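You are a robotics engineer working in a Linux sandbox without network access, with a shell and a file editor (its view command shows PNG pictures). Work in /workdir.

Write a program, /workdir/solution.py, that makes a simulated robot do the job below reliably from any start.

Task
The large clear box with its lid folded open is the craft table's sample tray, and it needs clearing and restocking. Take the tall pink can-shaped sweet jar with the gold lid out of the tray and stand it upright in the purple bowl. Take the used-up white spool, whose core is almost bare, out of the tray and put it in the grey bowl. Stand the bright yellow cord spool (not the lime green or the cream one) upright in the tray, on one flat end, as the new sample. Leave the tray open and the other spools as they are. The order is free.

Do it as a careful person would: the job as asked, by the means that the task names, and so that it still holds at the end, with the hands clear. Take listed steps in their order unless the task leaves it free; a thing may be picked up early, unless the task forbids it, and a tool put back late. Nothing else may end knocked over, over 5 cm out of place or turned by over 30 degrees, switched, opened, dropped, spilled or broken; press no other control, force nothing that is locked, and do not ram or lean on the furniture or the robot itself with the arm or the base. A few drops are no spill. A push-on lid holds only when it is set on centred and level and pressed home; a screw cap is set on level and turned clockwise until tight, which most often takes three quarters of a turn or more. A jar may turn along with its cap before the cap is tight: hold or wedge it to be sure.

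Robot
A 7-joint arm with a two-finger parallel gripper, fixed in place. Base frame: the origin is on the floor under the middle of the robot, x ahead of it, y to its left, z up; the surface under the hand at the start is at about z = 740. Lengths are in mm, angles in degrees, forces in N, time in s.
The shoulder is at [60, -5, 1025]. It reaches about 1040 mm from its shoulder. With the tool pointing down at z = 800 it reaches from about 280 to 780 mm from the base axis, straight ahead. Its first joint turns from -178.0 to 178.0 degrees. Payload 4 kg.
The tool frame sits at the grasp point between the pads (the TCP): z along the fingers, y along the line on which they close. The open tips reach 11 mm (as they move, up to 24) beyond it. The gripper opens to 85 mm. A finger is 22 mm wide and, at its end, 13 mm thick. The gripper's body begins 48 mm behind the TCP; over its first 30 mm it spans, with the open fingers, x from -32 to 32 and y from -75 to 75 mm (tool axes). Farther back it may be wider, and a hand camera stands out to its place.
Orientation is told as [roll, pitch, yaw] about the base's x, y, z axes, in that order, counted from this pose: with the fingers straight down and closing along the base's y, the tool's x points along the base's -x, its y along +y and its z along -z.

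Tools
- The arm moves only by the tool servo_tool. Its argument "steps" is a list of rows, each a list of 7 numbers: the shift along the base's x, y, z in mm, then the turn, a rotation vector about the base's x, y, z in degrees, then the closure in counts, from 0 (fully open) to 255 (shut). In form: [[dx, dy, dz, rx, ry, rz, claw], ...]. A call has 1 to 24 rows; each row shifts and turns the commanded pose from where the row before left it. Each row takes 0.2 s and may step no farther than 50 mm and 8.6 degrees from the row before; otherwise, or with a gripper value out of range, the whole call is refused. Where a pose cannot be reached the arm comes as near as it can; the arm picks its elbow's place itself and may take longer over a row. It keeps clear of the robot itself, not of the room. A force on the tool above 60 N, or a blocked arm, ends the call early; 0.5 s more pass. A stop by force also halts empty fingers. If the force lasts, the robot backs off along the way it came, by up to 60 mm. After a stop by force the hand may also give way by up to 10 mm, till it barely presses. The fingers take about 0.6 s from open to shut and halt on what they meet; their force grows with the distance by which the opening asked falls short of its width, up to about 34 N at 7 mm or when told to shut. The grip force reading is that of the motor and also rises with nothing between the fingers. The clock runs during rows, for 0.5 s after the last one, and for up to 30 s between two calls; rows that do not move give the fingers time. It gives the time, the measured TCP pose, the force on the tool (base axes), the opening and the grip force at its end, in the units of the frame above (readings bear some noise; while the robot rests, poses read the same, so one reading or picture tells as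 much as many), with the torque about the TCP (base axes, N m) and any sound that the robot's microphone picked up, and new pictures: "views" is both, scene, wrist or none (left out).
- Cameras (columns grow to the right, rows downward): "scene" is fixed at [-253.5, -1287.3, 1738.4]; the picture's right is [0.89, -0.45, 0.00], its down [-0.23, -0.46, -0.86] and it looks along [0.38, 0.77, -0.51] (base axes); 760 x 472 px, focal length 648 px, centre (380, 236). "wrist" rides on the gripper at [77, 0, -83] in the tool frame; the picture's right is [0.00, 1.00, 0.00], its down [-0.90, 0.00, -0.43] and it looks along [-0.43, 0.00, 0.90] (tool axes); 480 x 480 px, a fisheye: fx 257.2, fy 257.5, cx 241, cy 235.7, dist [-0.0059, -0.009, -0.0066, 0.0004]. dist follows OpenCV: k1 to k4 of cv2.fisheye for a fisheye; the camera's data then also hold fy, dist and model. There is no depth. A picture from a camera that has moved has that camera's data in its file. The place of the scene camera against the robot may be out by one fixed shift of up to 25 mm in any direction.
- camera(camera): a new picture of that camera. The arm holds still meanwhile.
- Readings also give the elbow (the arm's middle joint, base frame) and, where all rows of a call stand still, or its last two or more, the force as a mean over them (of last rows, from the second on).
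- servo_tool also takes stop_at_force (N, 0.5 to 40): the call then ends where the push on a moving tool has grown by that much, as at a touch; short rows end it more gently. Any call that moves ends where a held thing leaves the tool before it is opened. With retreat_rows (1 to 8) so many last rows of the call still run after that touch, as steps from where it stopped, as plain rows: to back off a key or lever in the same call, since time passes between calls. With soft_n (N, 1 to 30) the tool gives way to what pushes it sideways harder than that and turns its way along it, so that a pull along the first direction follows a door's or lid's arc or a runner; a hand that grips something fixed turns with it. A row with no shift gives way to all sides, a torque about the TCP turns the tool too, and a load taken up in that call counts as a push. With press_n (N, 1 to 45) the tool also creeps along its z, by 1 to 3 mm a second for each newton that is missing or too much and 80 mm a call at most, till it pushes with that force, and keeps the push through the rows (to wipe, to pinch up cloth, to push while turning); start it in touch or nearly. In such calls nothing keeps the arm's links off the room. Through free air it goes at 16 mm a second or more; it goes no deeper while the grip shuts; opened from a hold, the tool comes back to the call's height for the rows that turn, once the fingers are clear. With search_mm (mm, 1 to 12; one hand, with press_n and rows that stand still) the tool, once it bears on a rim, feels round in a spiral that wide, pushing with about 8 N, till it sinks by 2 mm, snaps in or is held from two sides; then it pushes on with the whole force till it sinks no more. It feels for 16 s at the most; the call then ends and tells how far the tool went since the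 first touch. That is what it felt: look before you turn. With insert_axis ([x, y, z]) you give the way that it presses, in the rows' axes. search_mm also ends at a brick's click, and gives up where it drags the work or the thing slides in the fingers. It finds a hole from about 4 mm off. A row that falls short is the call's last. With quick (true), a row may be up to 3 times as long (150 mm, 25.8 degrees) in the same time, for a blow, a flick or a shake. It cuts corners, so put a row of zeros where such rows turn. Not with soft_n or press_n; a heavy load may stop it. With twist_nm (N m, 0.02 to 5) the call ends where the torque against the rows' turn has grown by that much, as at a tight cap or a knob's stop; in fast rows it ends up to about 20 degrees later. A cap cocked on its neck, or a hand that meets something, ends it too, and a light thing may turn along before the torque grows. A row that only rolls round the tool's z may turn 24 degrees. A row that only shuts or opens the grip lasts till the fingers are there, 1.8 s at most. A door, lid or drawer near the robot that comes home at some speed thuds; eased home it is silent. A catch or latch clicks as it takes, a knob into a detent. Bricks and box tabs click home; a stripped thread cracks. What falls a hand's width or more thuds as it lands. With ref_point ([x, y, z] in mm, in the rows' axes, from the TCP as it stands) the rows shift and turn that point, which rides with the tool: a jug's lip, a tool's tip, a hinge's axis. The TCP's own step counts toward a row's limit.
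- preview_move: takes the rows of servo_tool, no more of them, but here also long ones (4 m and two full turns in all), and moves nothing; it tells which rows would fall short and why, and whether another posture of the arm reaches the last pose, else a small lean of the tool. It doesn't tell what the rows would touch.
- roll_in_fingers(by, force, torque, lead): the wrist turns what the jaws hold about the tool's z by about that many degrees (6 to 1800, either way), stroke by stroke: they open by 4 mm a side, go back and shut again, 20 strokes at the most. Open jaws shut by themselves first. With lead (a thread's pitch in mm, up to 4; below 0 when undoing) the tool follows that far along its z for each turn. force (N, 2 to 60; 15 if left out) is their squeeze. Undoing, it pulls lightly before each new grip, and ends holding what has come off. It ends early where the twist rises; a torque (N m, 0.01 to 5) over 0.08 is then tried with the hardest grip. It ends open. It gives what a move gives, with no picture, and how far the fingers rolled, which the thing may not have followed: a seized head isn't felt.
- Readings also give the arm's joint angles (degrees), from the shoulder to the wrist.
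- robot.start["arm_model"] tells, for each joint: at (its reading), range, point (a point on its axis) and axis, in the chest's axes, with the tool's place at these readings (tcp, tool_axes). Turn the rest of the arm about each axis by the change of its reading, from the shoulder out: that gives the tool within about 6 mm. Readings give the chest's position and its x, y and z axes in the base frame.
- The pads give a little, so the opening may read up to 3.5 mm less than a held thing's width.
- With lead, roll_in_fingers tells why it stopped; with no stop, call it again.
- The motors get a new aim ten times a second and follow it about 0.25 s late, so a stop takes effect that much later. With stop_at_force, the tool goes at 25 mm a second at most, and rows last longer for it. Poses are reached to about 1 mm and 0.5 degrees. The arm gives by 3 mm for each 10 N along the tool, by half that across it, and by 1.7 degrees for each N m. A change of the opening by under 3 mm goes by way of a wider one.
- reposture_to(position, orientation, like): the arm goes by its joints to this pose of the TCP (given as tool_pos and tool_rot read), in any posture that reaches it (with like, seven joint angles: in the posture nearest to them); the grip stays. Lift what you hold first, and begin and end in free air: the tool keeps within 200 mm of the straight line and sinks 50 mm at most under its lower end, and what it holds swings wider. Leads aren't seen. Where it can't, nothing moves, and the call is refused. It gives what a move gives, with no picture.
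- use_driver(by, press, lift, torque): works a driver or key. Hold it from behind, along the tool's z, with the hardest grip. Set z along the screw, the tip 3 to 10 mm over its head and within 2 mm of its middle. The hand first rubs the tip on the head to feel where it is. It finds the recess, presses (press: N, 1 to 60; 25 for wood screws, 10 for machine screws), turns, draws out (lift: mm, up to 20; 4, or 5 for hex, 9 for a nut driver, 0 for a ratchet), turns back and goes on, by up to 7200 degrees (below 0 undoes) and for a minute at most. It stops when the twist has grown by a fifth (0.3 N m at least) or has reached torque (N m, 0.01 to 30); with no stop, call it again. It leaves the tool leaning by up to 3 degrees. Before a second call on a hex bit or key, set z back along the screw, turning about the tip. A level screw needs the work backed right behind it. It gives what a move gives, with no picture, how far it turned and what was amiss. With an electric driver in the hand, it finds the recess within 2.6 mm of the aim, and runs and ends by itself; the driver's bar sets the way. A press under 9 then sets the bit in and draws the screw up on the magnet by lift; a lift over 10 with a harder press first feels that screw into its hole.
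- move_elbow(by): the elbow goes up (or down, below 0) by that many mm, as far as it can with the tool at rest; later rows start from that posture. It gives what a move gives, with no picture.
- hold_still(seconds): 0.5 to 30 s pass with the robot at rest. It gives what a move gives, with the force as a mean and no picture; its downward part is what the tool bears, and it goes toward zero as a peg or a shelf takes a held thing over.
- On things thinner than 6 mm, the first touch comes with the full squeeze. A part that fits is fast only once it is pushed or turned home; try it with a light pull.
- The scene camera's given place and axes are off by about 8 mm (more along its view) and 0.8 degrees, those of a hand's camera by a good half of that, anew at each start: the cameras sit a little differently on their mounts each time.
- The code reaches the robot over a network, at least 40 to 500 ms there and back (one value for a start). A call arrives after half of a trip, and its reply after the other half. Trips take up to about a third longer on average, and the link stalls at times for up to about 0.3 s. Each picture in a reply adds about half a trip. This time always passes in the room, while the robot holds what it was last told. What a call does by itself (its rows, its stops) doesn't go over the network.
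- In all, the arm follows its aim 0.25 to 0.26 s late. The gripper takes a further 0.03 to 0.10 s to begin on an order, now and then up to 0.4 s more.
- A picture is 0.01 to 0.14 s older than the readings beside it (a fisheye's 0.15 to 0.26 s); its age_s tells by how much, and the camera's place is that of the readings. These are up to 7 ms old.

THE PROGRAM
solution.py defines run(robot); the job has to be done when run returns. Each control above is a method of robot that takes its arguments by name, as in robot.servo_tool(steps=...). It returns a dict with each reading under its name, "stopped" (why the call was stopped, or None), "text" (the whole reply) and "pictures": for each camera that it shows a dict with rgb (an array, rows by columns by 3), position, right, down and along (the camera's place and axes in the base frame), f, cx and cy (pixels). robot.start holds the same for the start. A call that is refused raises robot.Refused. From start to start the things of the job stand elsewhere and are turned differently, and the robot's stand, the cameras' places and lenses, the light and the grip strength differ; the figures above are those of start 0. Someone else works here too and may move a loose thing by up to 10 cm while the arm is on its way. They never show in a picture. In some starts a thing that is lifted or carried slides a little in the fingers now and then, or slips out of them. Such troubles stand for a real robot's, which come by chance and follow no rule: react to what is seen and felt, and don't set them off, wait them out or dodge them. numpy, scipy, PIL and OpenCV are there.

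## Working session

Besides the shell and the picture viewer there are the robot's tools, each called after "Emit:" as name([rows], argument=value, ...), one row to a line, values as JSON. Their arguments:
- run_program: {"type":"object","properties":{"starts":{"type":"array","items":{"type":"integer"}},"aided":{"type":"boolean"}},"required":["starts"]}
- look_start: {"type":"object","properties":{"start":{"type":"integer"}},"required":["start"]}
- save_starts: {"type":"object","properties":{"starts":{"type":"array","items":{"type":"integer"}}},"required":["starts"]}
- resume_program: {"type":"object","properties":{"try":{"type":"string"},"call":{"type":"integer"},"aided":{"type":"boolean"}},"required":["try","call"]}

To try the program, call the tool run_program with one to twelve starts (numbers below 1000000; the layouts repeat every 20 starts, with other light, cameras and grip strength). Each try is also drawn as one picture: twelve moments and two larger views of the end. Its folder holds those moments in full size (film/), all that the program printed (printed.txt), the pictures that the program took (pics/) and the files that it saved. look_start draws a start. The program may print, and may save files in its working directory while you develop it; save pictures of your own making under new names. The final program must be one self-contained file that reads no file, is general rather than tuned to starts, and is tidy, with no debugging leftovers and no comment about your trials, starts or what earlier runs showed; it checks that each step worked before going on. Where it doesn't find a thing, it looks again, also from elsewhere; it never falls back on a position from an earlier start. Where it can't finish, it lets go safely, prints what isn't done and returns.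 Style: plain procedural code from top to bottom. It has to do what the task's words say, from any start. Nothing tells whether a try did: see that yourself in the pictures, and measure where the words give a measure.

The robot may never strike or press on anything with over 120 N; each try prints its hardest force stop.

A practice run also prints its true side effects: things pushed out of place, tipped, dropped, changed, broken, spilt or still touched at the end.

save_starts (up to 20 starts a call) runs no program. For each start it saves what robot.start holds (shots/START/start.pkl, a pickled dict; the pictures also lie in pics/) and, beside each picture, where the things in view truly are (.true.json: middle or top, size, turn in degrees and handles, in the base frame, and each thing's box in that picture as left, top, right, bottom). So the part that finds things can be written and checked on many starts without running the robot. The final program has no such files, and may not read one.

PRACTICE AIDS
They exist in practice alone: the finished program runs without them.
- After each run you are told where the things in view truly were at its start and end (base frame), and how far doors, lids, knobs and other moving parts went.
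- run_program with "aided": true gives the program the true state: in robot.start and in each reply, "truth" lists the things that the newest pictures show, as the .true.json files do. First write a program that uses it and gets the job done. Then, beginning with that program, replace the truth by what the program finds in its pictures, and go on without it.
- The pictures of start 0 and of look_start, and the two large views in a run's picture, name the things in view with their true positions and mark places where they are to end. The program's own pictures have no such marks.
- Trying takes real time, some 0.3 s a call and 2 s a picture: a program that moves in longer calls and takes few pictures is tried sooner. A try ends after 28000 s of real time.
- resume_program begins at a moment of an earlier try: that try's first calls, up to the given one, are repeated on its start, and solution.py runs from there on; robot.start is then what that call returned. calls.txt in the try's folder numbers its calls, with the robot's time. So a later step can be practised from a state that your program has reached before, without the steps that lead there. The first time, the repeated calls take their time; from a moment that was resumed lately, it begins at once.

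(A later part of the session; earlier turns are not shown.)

View /workdir/v/s1.png

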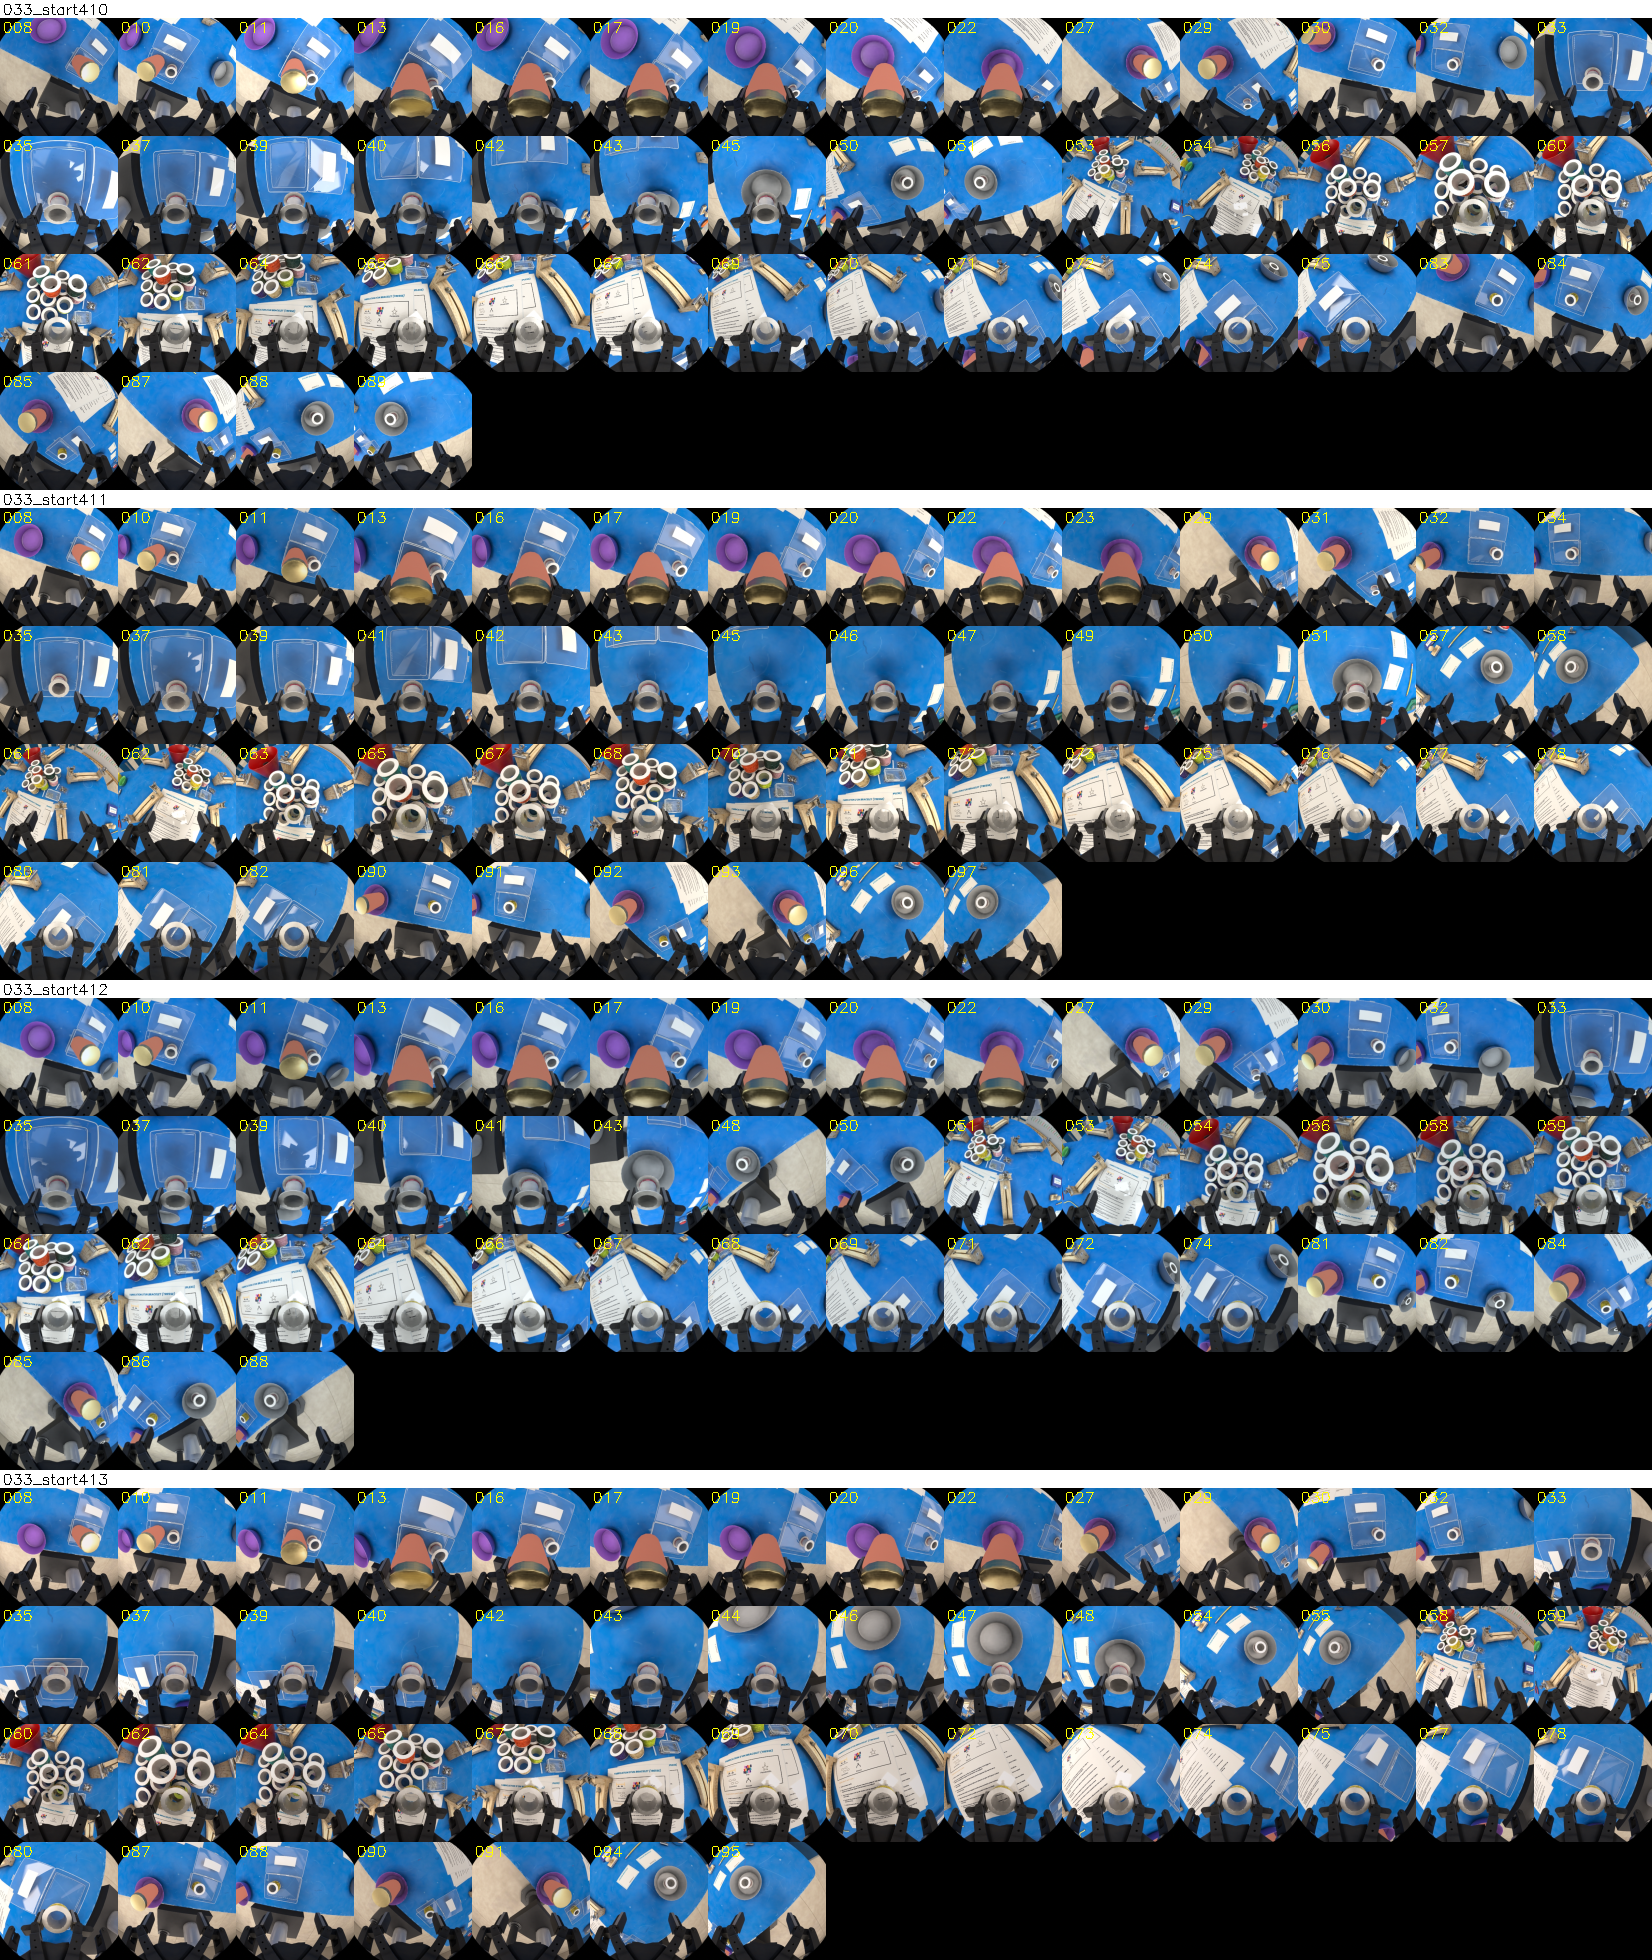

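View /workdir/v/s2.png

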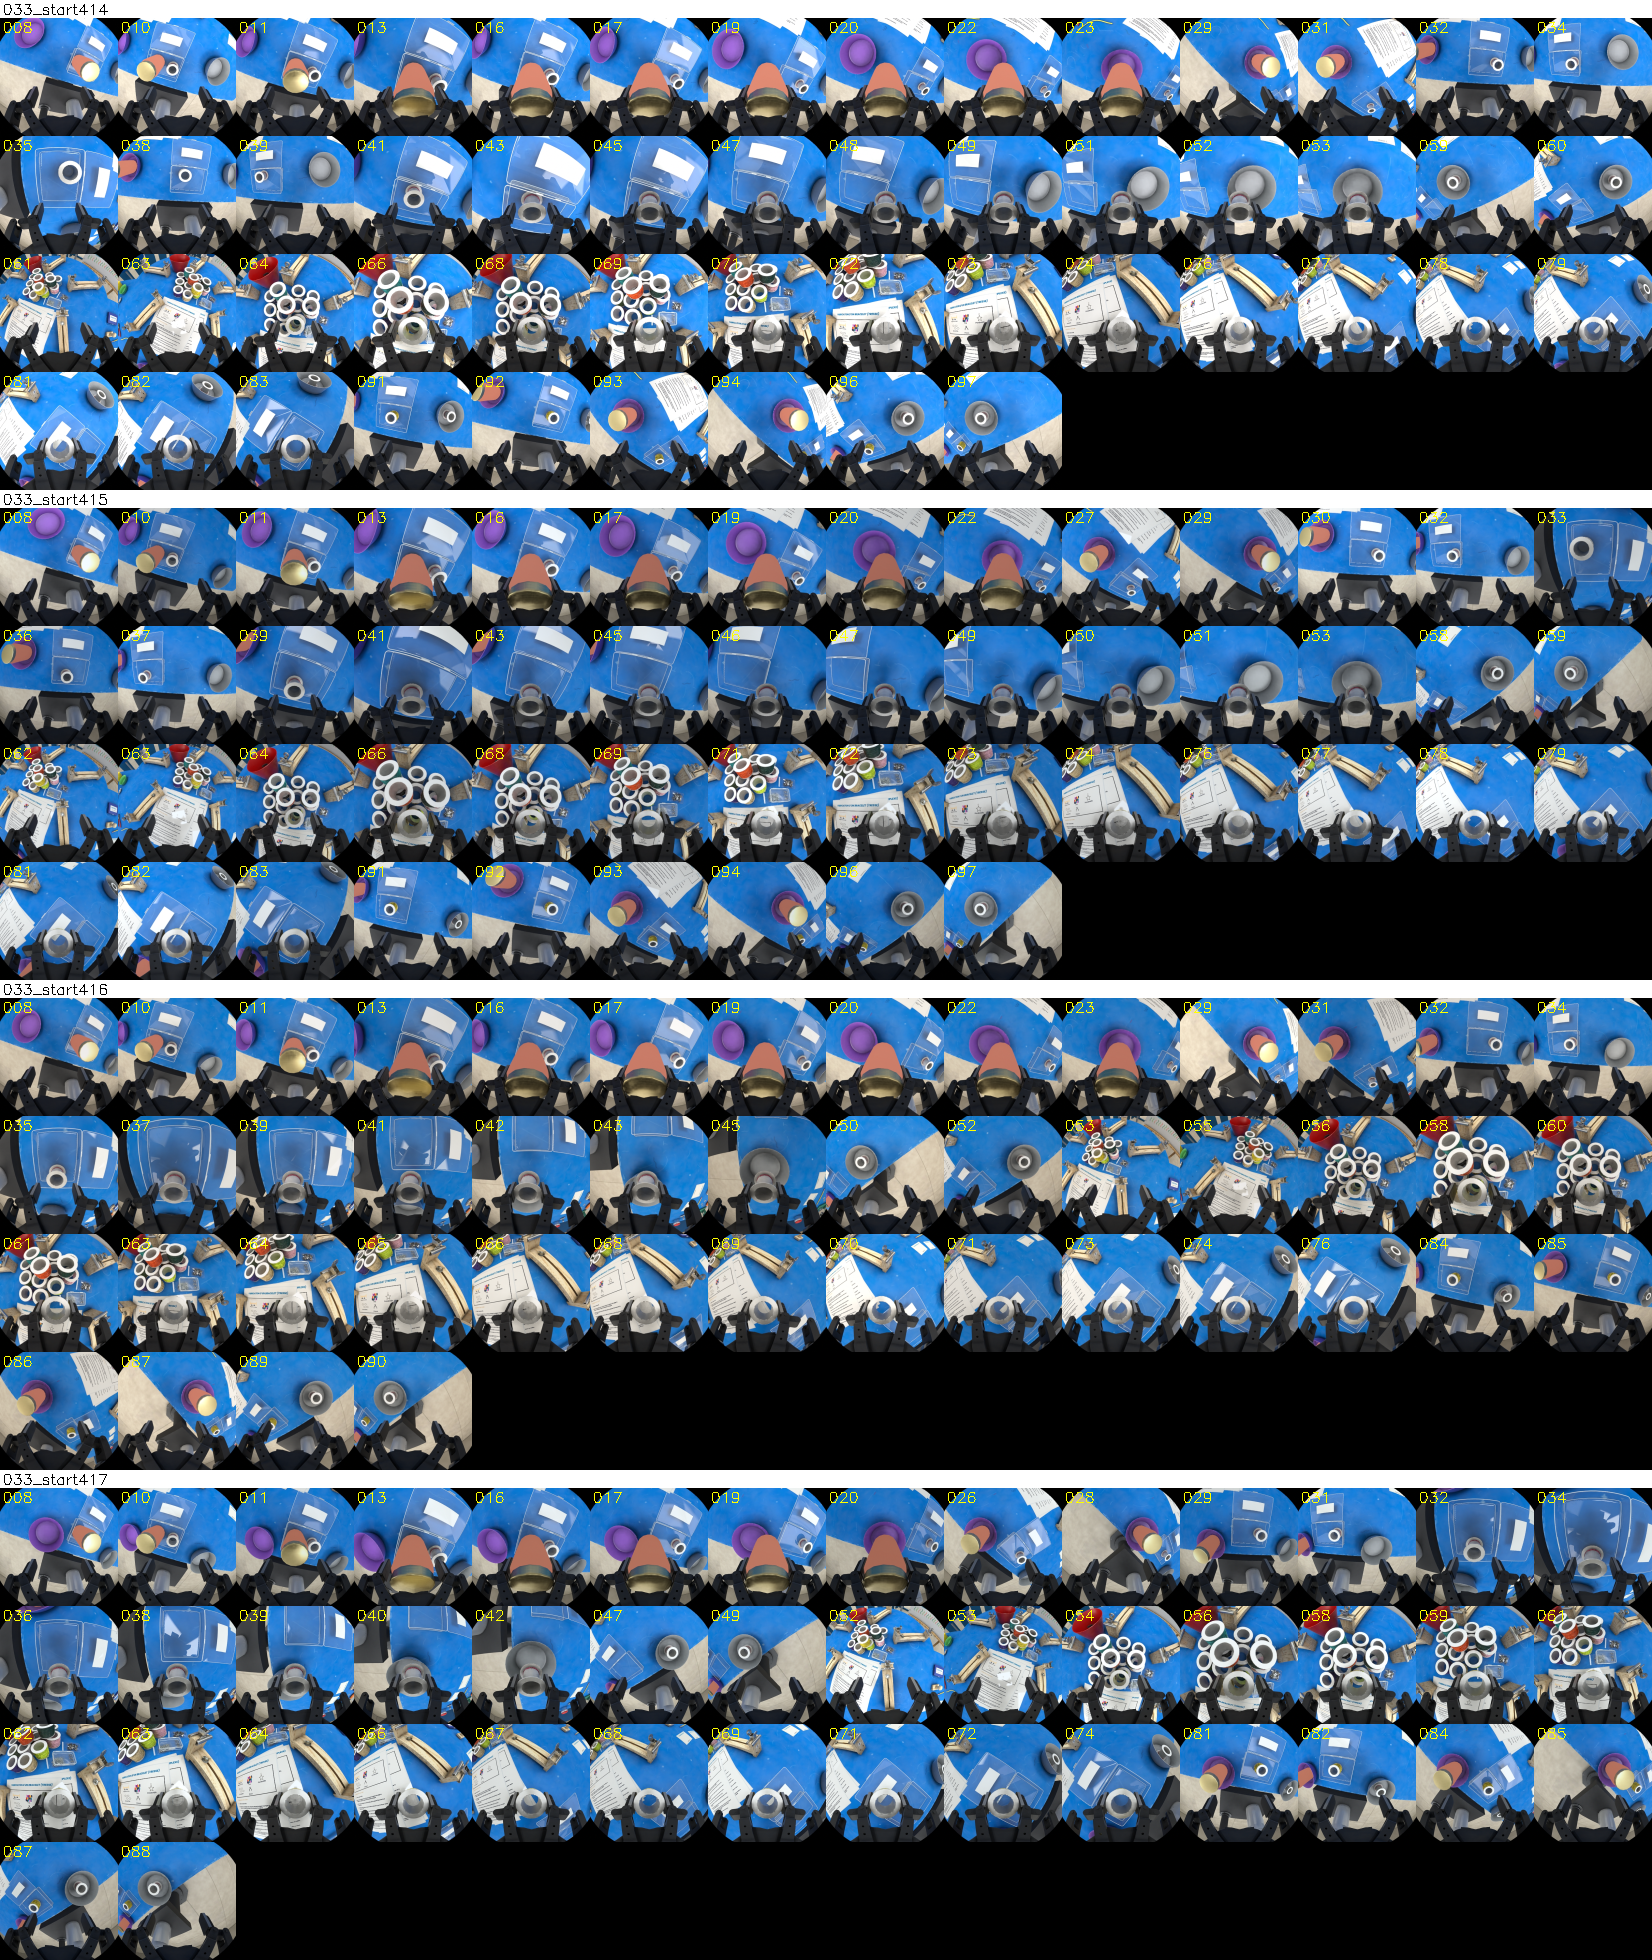

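View /workdir/v/s3.png

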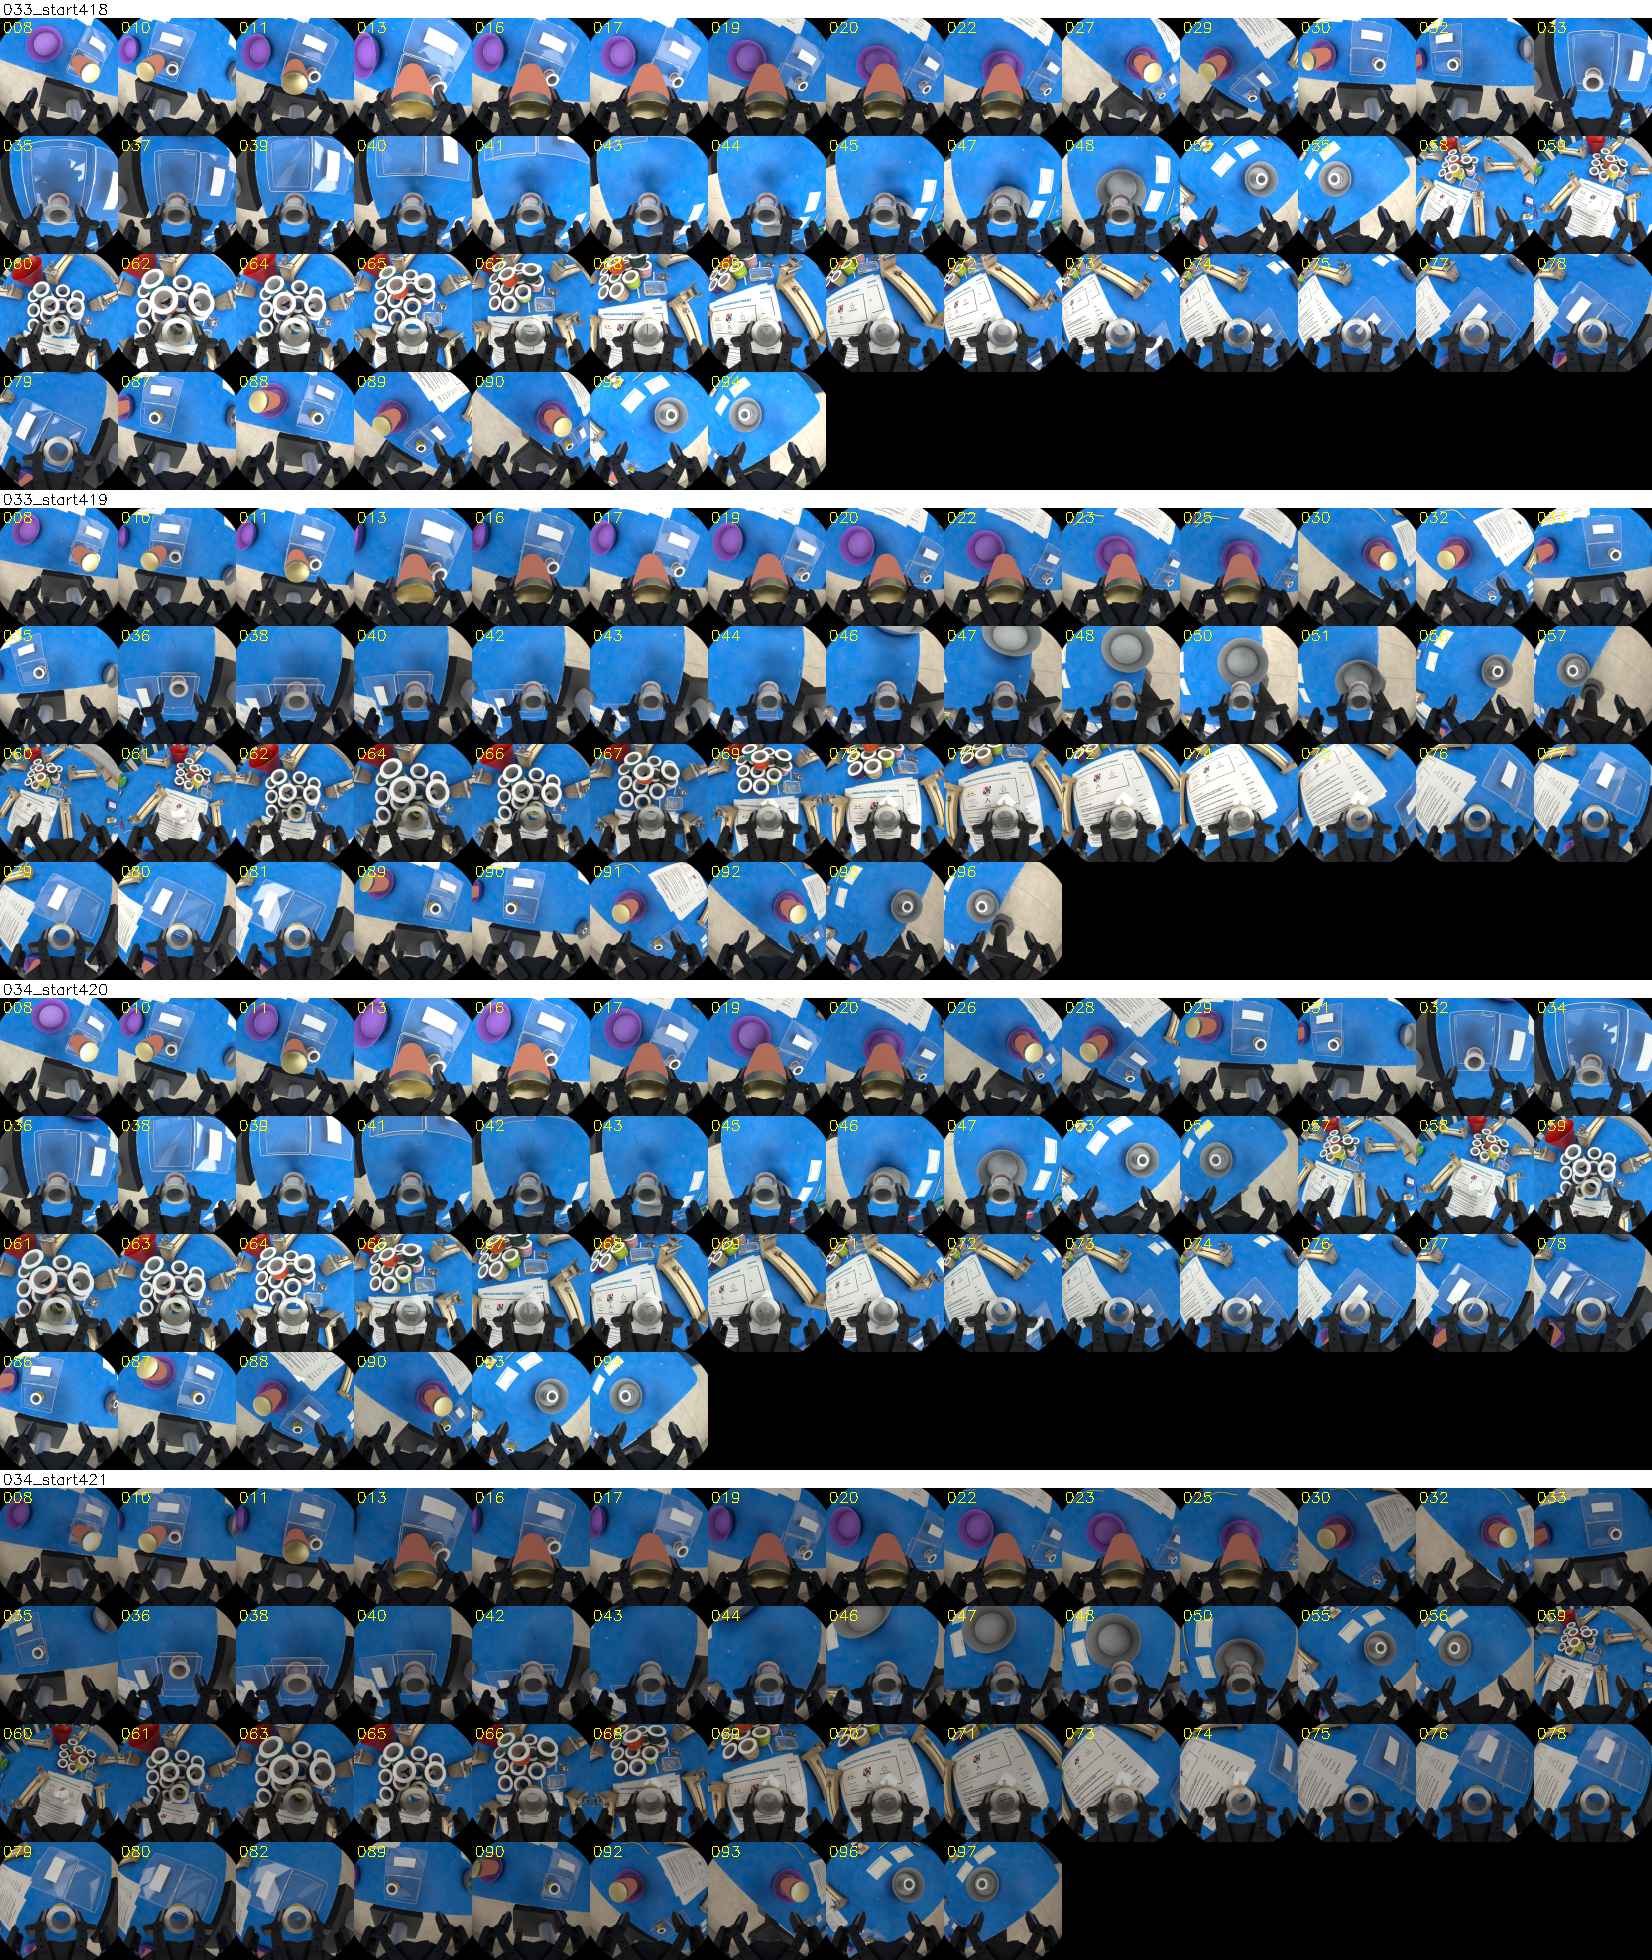

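View /workdir/v/s4.png

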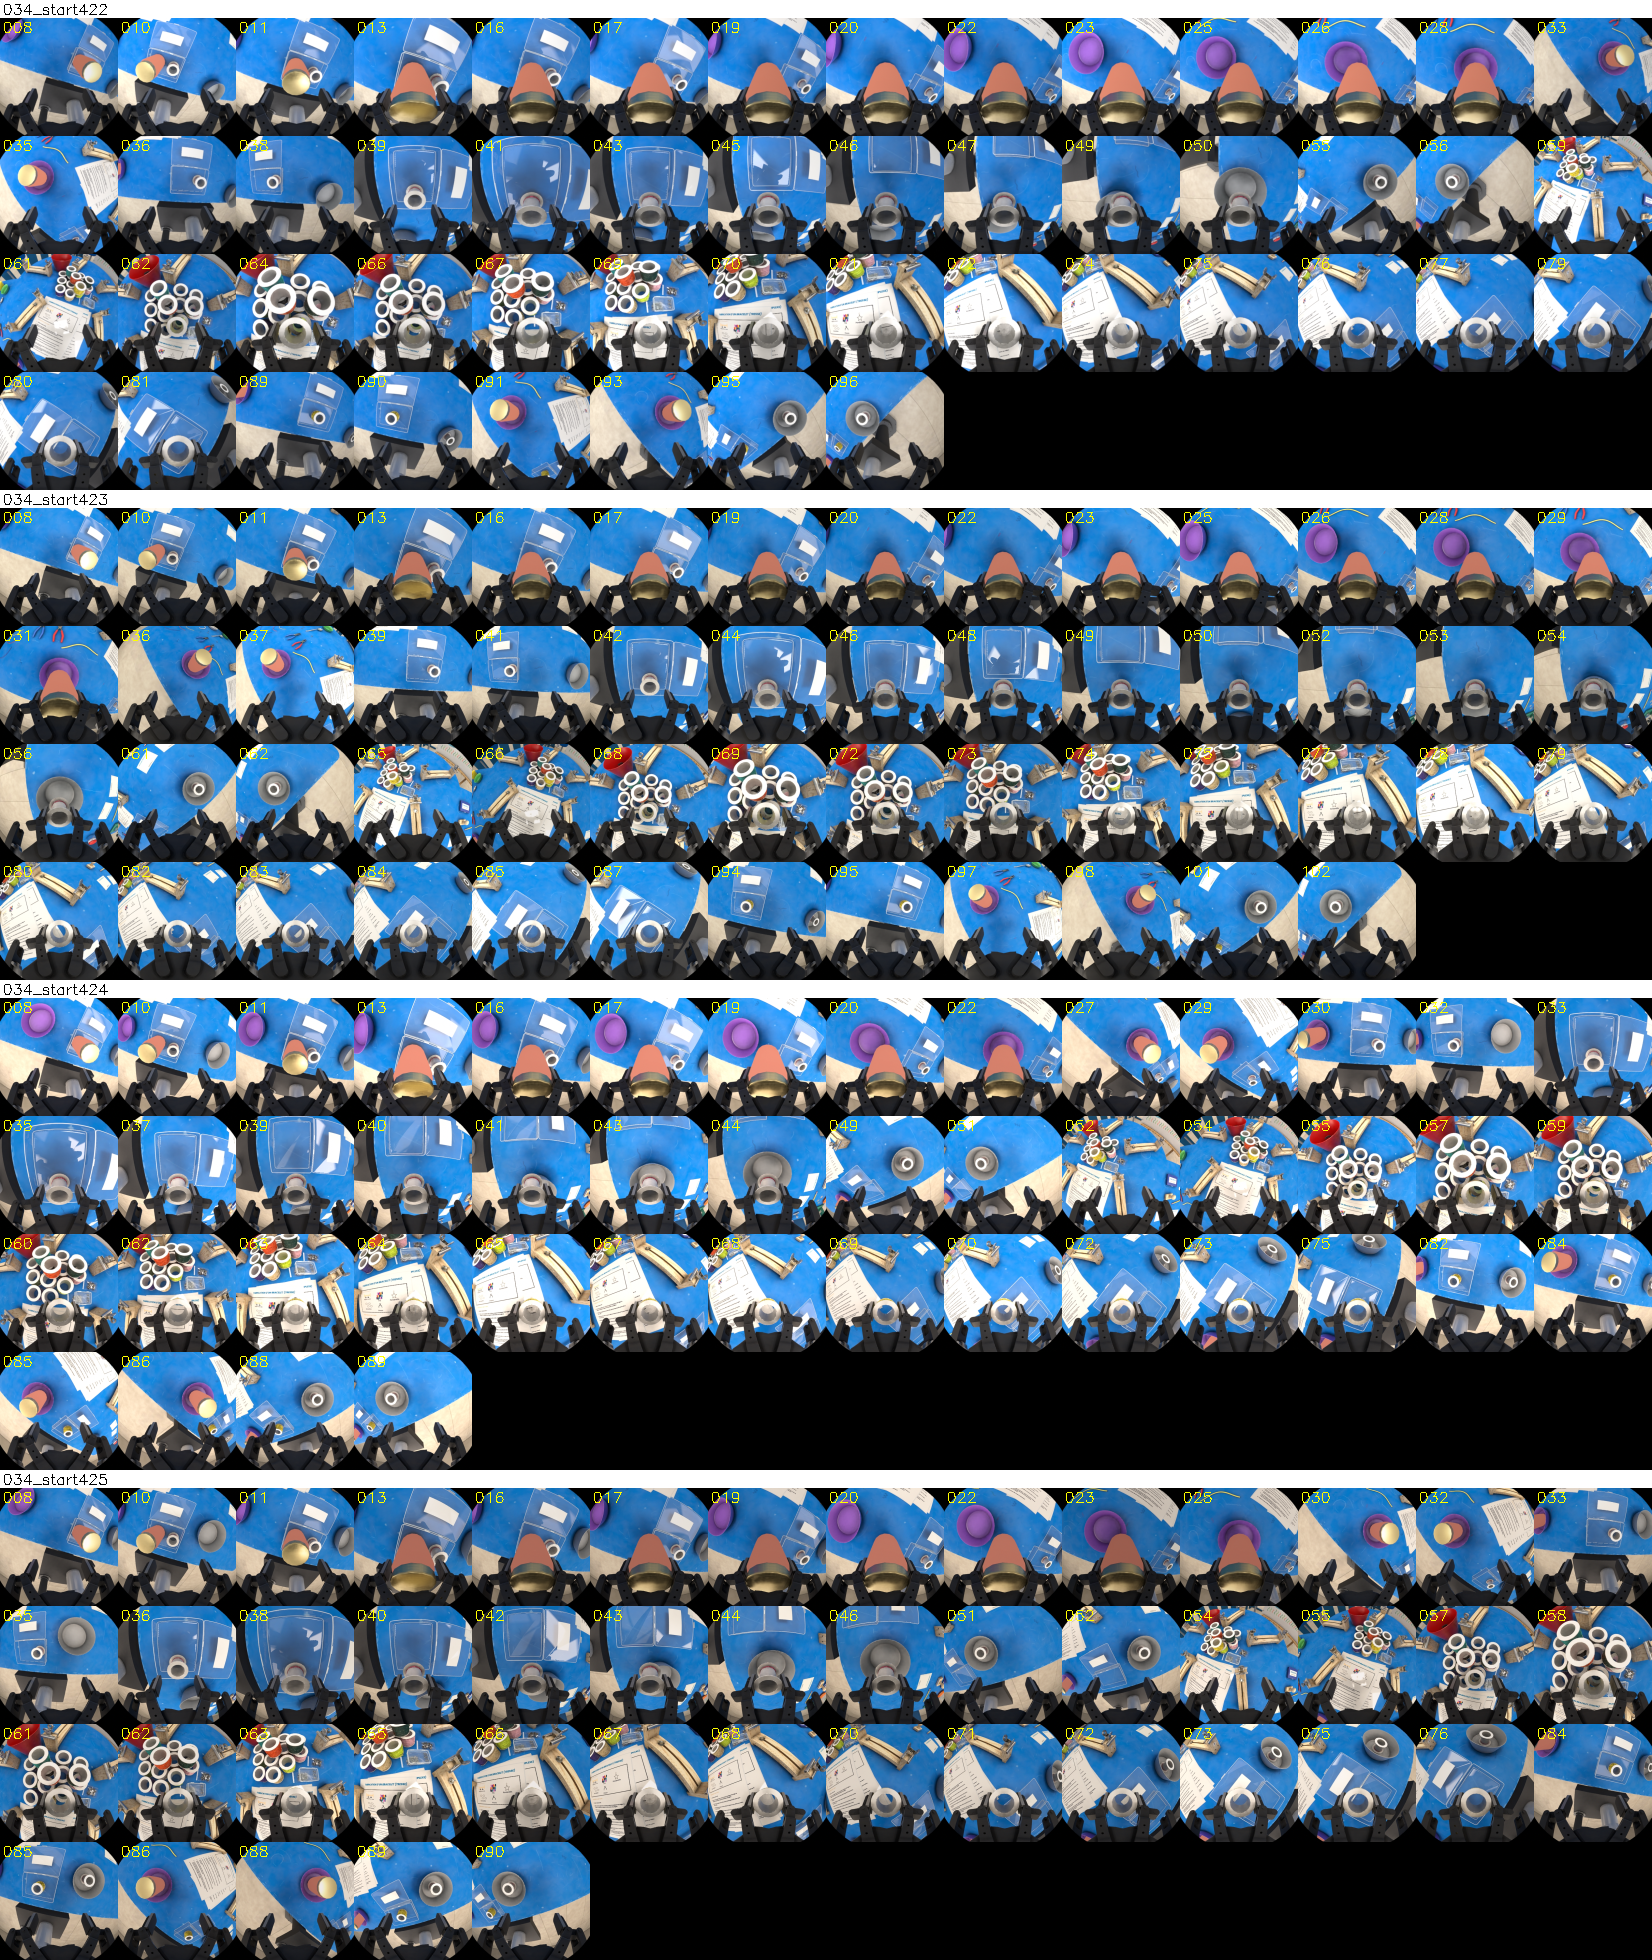

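View /workdir/v/s5.png

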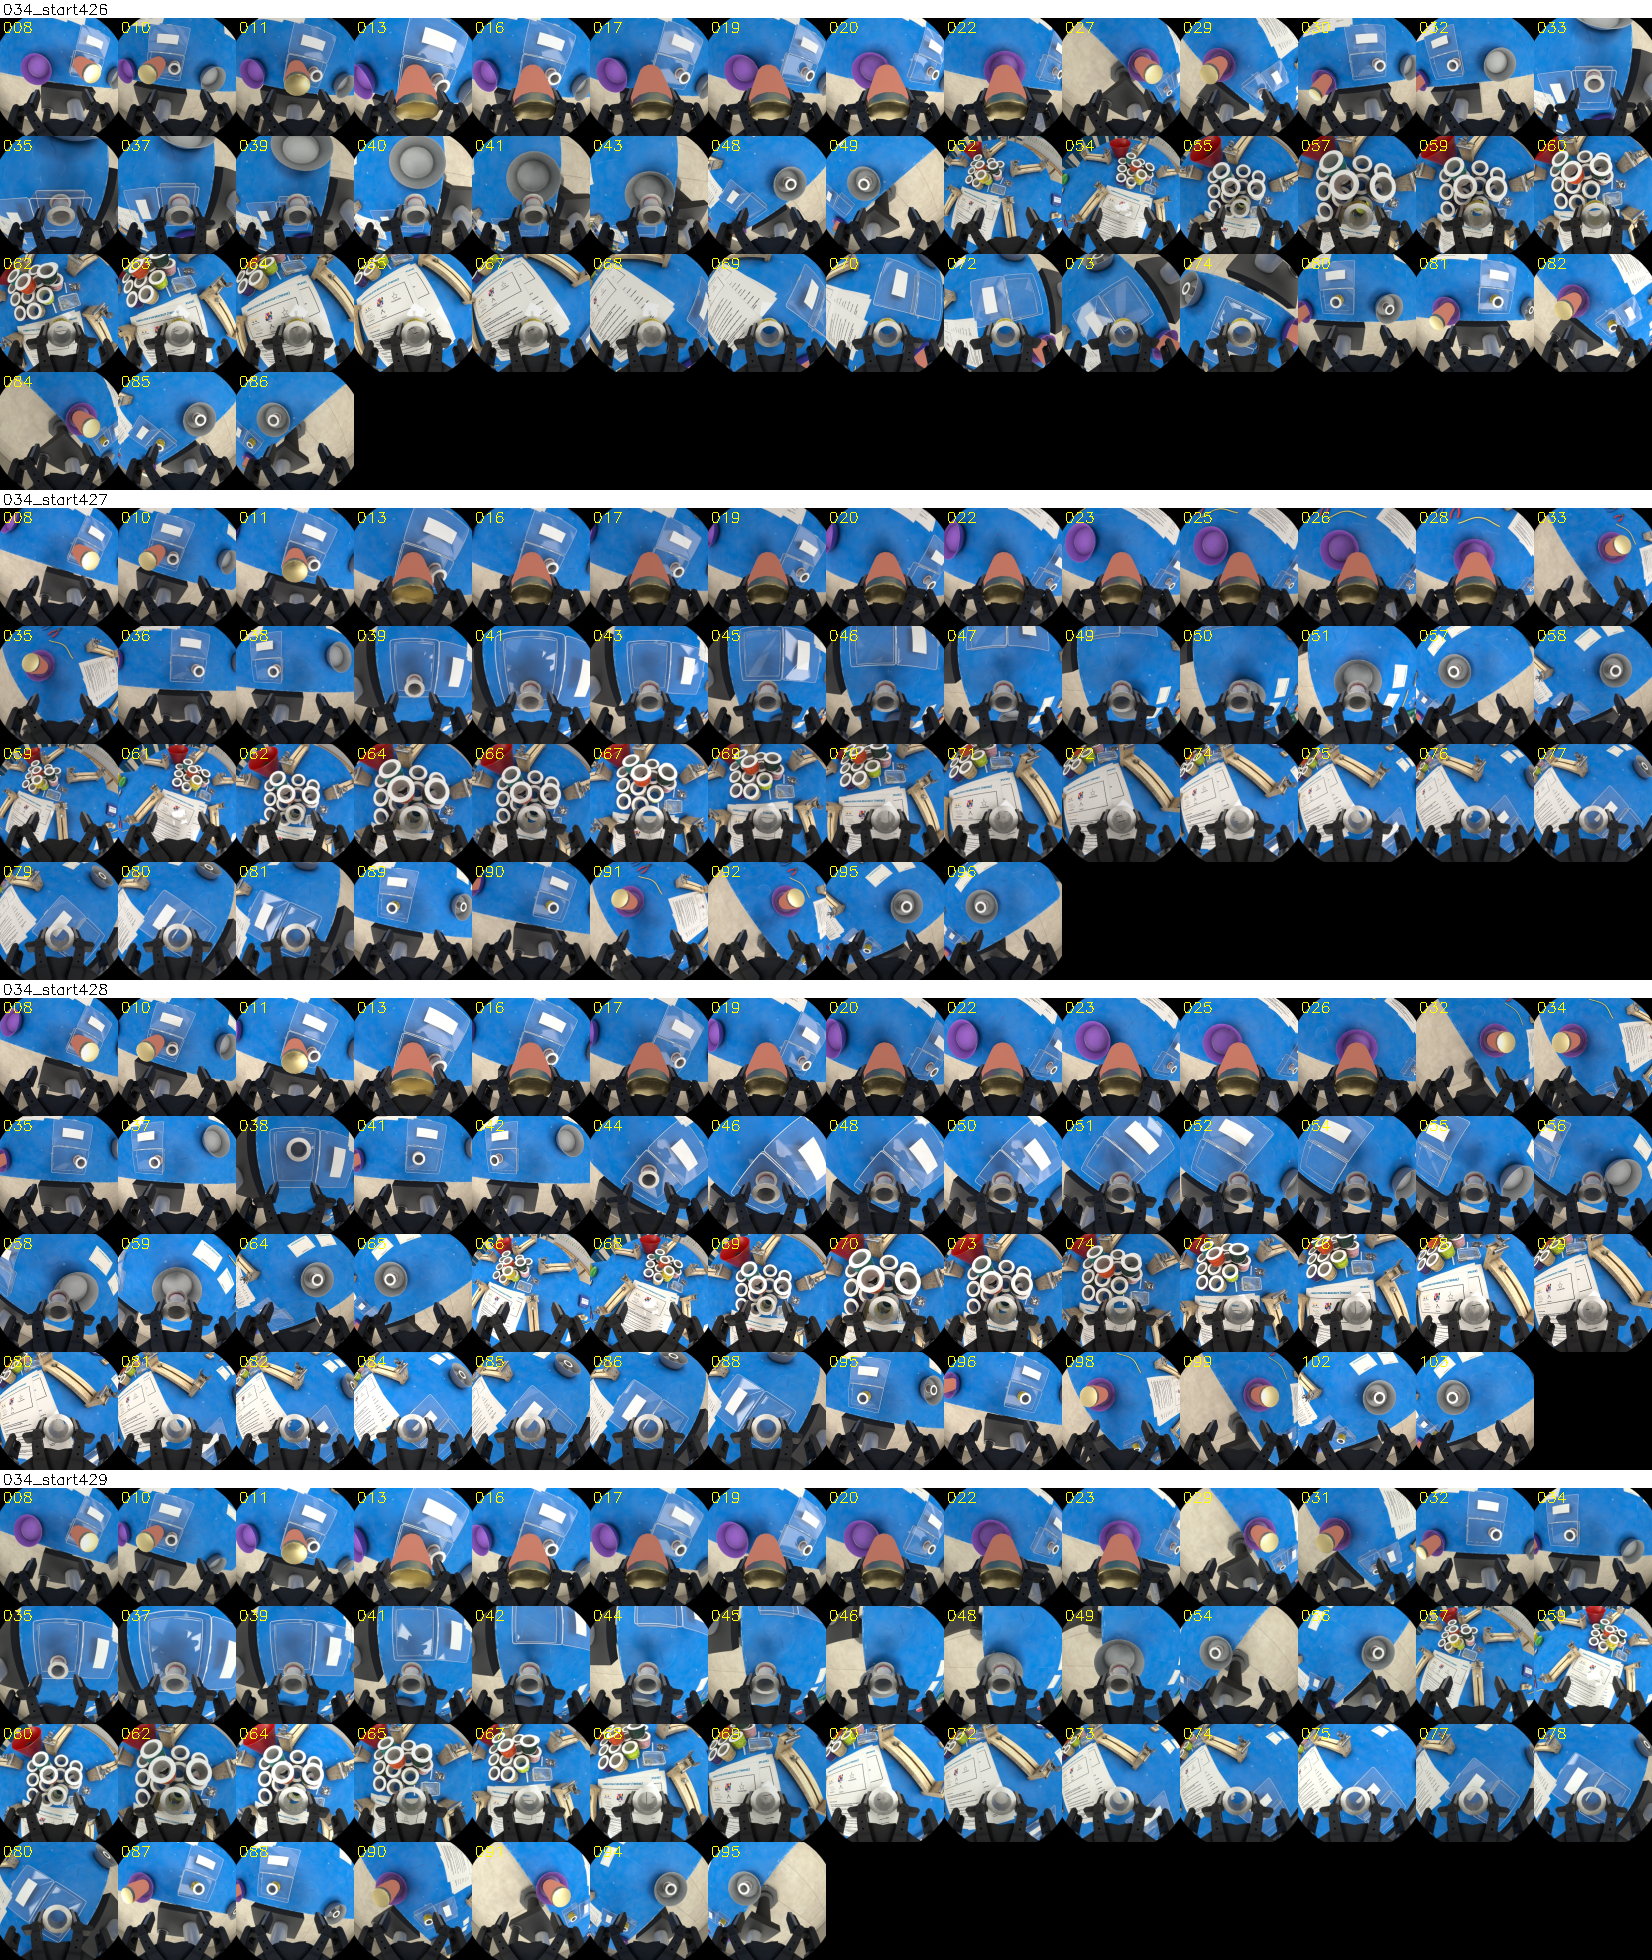

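Emit:
run_program(starts=[220,229,306])

```text
start 220: the program ran to its end; ended at 347 s after 70 calls; force stops 0; side effects: none; picture: runs/035_start220/film.png
truly, at the start (base frame, mm): sealed fruit drop jar middle [320.0, 93.0, 807.0], turned -90.0 degrees; kit bowl middle [387.0, 242.0, 765.0], turned -16.0 degrees; used-up cord spool middle [320.0, 17.0, 765.0], turned -90.0 degrees; slop bowl middle [400.0, -343.0, 770.0], turned 71.0 degrees; cord spool middle [882.0, 165.0, 808.0], turned -90.0 degrees; card box middle [320.0, 60.0, 758.0], turned -90.0 degrees; second jig outer clip lever middle [595.0, -10.0, 829.0], turned to -2.0 degrees (shut -2.0, open 24.0); letter clip middle [612.0, -5.0, 839.0], turned 15.0 degrees; card box lid middle [432.0, 60.0, 783.0], turned to 170.0 degrees (shut 0.0, open 170.0); workshop card middle [600.0, -260.0, 740.0], turned -85.0 degrees; bracelet jig middle [696.0, 18.0, 784.0], turned 15.0 degrees
truly, at the end (base frame, mm): sealed fruit drop jar middle [387.0, 241.0, 809.0], turned -90.0 degrees; kit bowl middle [387.0, 242.0, 765.0], turned -15.0 degrees; used-up cord spool middle [405.0, -344.0, 767.0], turned -83.0 degrees; slop bowl middle [402.0, -343.0, 770.0], turned 71.0 degrees; cord spool middle [317.0, 63.0, 765.0], turned -135.0 degrees; card box middle [320.0, 60.0, 758.0], turned -90.0 degrees; workshop card middle [585.0, -400.0, 740.0], turned -97.0 degrees; spare clip lever middle [591.0, -528.0, 752.0], turned to -35.0 degrees (shut -35.0, open 24.0); workshop card middle [600.0, -260.0, 740.0], turned -85.0 degrees; letter clip middle [597.0, -539.0, 762.0], turned -65.0 degrees; dial middle [560.0, -620.0, 788.0], turned to 0.0 degrees (shut 0.0, open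 355.0); session timer middle [560.0, -620.0, 757.0], turned -90.0 degrees; pencil middle [690.0, -410.0, 744.0], turned -82.0 degrees
truly, parts that move: second jig outer clip lever turns from -2 (shut) to 24 (open) degrees: -2 at the start, -2 to -2 on the way, -2 at the end; card box lid turns from 0 (shut) to 170 (open) degrees: 170 at the start, 170 to 170 on the way, 170 at the end; second jig sliding post slides from 0 (shut) to 140 (open) mm: 0 at the start, 0 to 0 on the way, 0 at the end; second jig inner clip lever turns from -2 (shut) to 24 (open) degrees: -2 at the start, -2 to -2 on the way, -2 at the end; second jig wing nut turns from 0 (shut) to 180 (open) degrees: 0 at the start, 0 to 0 on the way, 0 at the end; first jig outer clip lever turns from -2 (shut) to 24 (open) degrees: -2 at the start, -2 to -2 on the way, -2 at the end; first jig sliding post slides from 0 (shut) to 140 (open) mm: 0 at the start, 0 to 0 on the way, 0 at the end; red pliers arm turns from 0 (shut) to 10 (open) degrees: -0 at the start, -0 to -0 on the way, -0 at the end
Done: the tray is cleared and restocked.

start 229: the program ran to its end; ended at 342 s after 70 calls; force stops 0; side effects: none; picture: runs/035_start229/film.png
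truly, at the start (base frame, mm): sealed fruit drop jar middle [320.0, 93.0, 807.0], turned -90.0 degrees; kit bowl middle [264.0, 307.0, 765.0], turned 18.0 degrees; used-up cord spool middle [320.0, 17.0, 765.0], turned -90.0 degrees; slop bowl middle [259.0, -287.0, 770.0], turned -102.0 degrees; cord spool middle [882.0, 165.0, 808.0], turned -90.0 degrees; card box middle [320.0, 60.0, 758.0], turned -90.0 degrees; card box lid middle [431.0, 60.0, 783.0], turned to 170.0 degrees (shut 0.0, open 170.0); second jig outer clip lever middle [595.0, -10.0, 829.0], turned to -2.0 degrees (shut -2.0, open 24.0); letter clip middle [612.0, -5.0, 839.0], turned 15.0 degrees; bracelet jig middle [696.0, 19.0, 784.0], turned 15.0 degrees; second jig sliding post middle [727.0, 27.0, 784.0], slid to 0.0 (shut 0.0, open 140.0); complex bracelet instruction sheet middle [670.0, 198.0, 740.0]; simple bracelet instruction sheet middle [670.0, 201.0, 740.0]; second jig inner clip lever middle [781.0, 41.0, 829.0], turned to -2.0 degrees (shut -2.0, open 24.0); braid bracelet instruction sheet middle [673.0, 254.0, 741.0]; letter clip middle [798.0, 45.0, 839.0], turned 15.0 degrees
truly, at the end (base frame, mm): sealed fruit drop jar middle [262.0, 307.0, 809.0], turned -90.0 degrees; kit bowl middle [264.0, 307.0, 765.0], turned 18.0 degrees; used-up cord spool middle [263.0, -286.0, 767.0], turned -87.0 degrees; slop bowl middle [259.0, -287.0, 770.0], turned -102.0 degrees; cord spool middle [320.0, 57.0, 765.0], turned -157.0 degrees; card box middle [319.0, 60.0, 758.0], turned -90.0 degrees
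truly, parts that move: card box lid turns from 0 (shut) to 170 (open) degrees: 170 at the start, 170 to 170 on the way, 170 at the end; second jig outer clip lever turns from -2 (shut) to 24 (open) degrees: -2 at the start, -2 to -2 on the way, -2 at the end; second jig sliding post slides from 0 (shut) to 140 (open) mm: 0 at the start, 0 to 0 on the way, 0 at the end; second jig inner clip lever turns from -2 (shut) to 24 (open) degrees: -2 at the start, -2 to -2 on the way, -2 at the end; second jig wing nut turns from 0 (shut) to 180 (open) degrees: 0 at the start, 0 to 0 on the way, 0 at the end; first jig outer clip lever turns from -2 (shut) to 24 (open) degrees: -2 at the start, -2 to -2 on the way, -2 at the end; first jig sliding post slides from 0 (shut) to 140 (open) mm: 0 at the start, 0 to 0 on the way, 0 at the end; red pliers arm turns from 0 (shut) to 10 (open) degrees: -0 at the start, -0 to -0 on the way, -0 at the end
Done: the tray is cleared and restocked.

start 306: the program ran to its end; ended at 321 s after 73 calls; force stops 0; side effects: none; picture: runs/035_start306/film.png
truly, at the start (base frame, mm): sealed fruit drop jar middle [320.0, 43.0, 807.0], turned -90.0 degrees; kit bowl middle [271.0, 233.0, 765.0], turned 102.0 degrees; used-up cord spool middle [320.0, -33.0, 765.0], turned -90.0 degrees; slop bowl middle [299.0, -223.0, 770.0], turned -16.0 degrees; cord spool middle [882.0, 115.0, 808.0], turned -90.0 degrees; card box middle [320.0, 10.0, 758.0], turned -90.0 degrees; second jig outer clip lever middle [595.0, -60.0, 829.0], turned to -2.0 degrees (shut -2.0, open 24.0); letter clip middle [612.0, -55.0, 839.0], turned 15.0 degrees; card box lid middle [431.0, 10.0, 783.0], turned to 170.0 degrees (shut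 0.0, open 170.0); bracelet jig middle [696.0, -32.0, 784.0], turned 15.0 degrees; second jig sliding post middle [727.0, -23.0, 784.0], slid to 0.0 (shut 0.0, open 140.0); second jig inner clip lever middle [781.0, -9.0, 829.0], turned to -2.0 degrees (shut -2.0, open 24.0); workshop card middle [600.0, -310.0, 740.0], turned -85.0 degrees; letter clip middle [798.0, -5.0, 839.0], turned 15.0 degrees
truly, at the end (base frame, mm): sealed fruit drop jar middle [271.0, 230.0, 809.0], turned -94.0 degrees; kit bowl middle [271.0, 233.0, 765.0], turned 102.0 degrees; used-up cord spool middle [297.0, -225.0, 767.0], turned -90.0 degrees; slop bowl middle [299.0, -223.0, 770.0], turned -16.0 degrees; cord spool middle [323.0, 10.0, 765.0], turned 122.0 degrees; card box middle [319.0, 10.0, 758.0], turned -90.0 degrees; card box lid middle [431.0, 10.0, 783.0], turned to 170.0 degrees (shut 0.0, open 170.0); workshop card middle [600.0, -310.0, 740.0], turned -85.0 degrees
truly, parts that move: second jig outer clip lever turns from -2 (shut) to 24 (open) degrees: -2 at the start, -2 to -2 on the way, -2 at the end; card box lid turns from 0 (shut) to 170 (open) degrees: 170 at the start, 170 to 170 on the way, 170 at the end; second jig sliding post slides from 0 (shut) to 140 (open) mm: 0 at the start, 0 to 0 on the way, 0 at the end; second jig inner clip lever turns from -2 (shut) to 24 (open) degrees: -2 at the start, -2 to -2 on the way, -2 at the end; second jig wing nut turns from 0 (shut) to 180 (open) degrees: 0 at the start, 0 to 0 on the way, 0 at the end; first jig outer clip lever turns from -2 (shut) to 24 (open) degrees: -2 at the start, -2 to -2 on the way, -2 at the end; first jig sliding post slides from 0 (shut) to 140 (open) mm: 0 at the start, 0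 to 0 on the way, 0 at the end; first jig inner clip lever turns from -2 (shut) to 24 (open) degrees: -2 at the start, -2 to -2 on the way, -2 at the end
Done: the tray is cleared and restocked.
```

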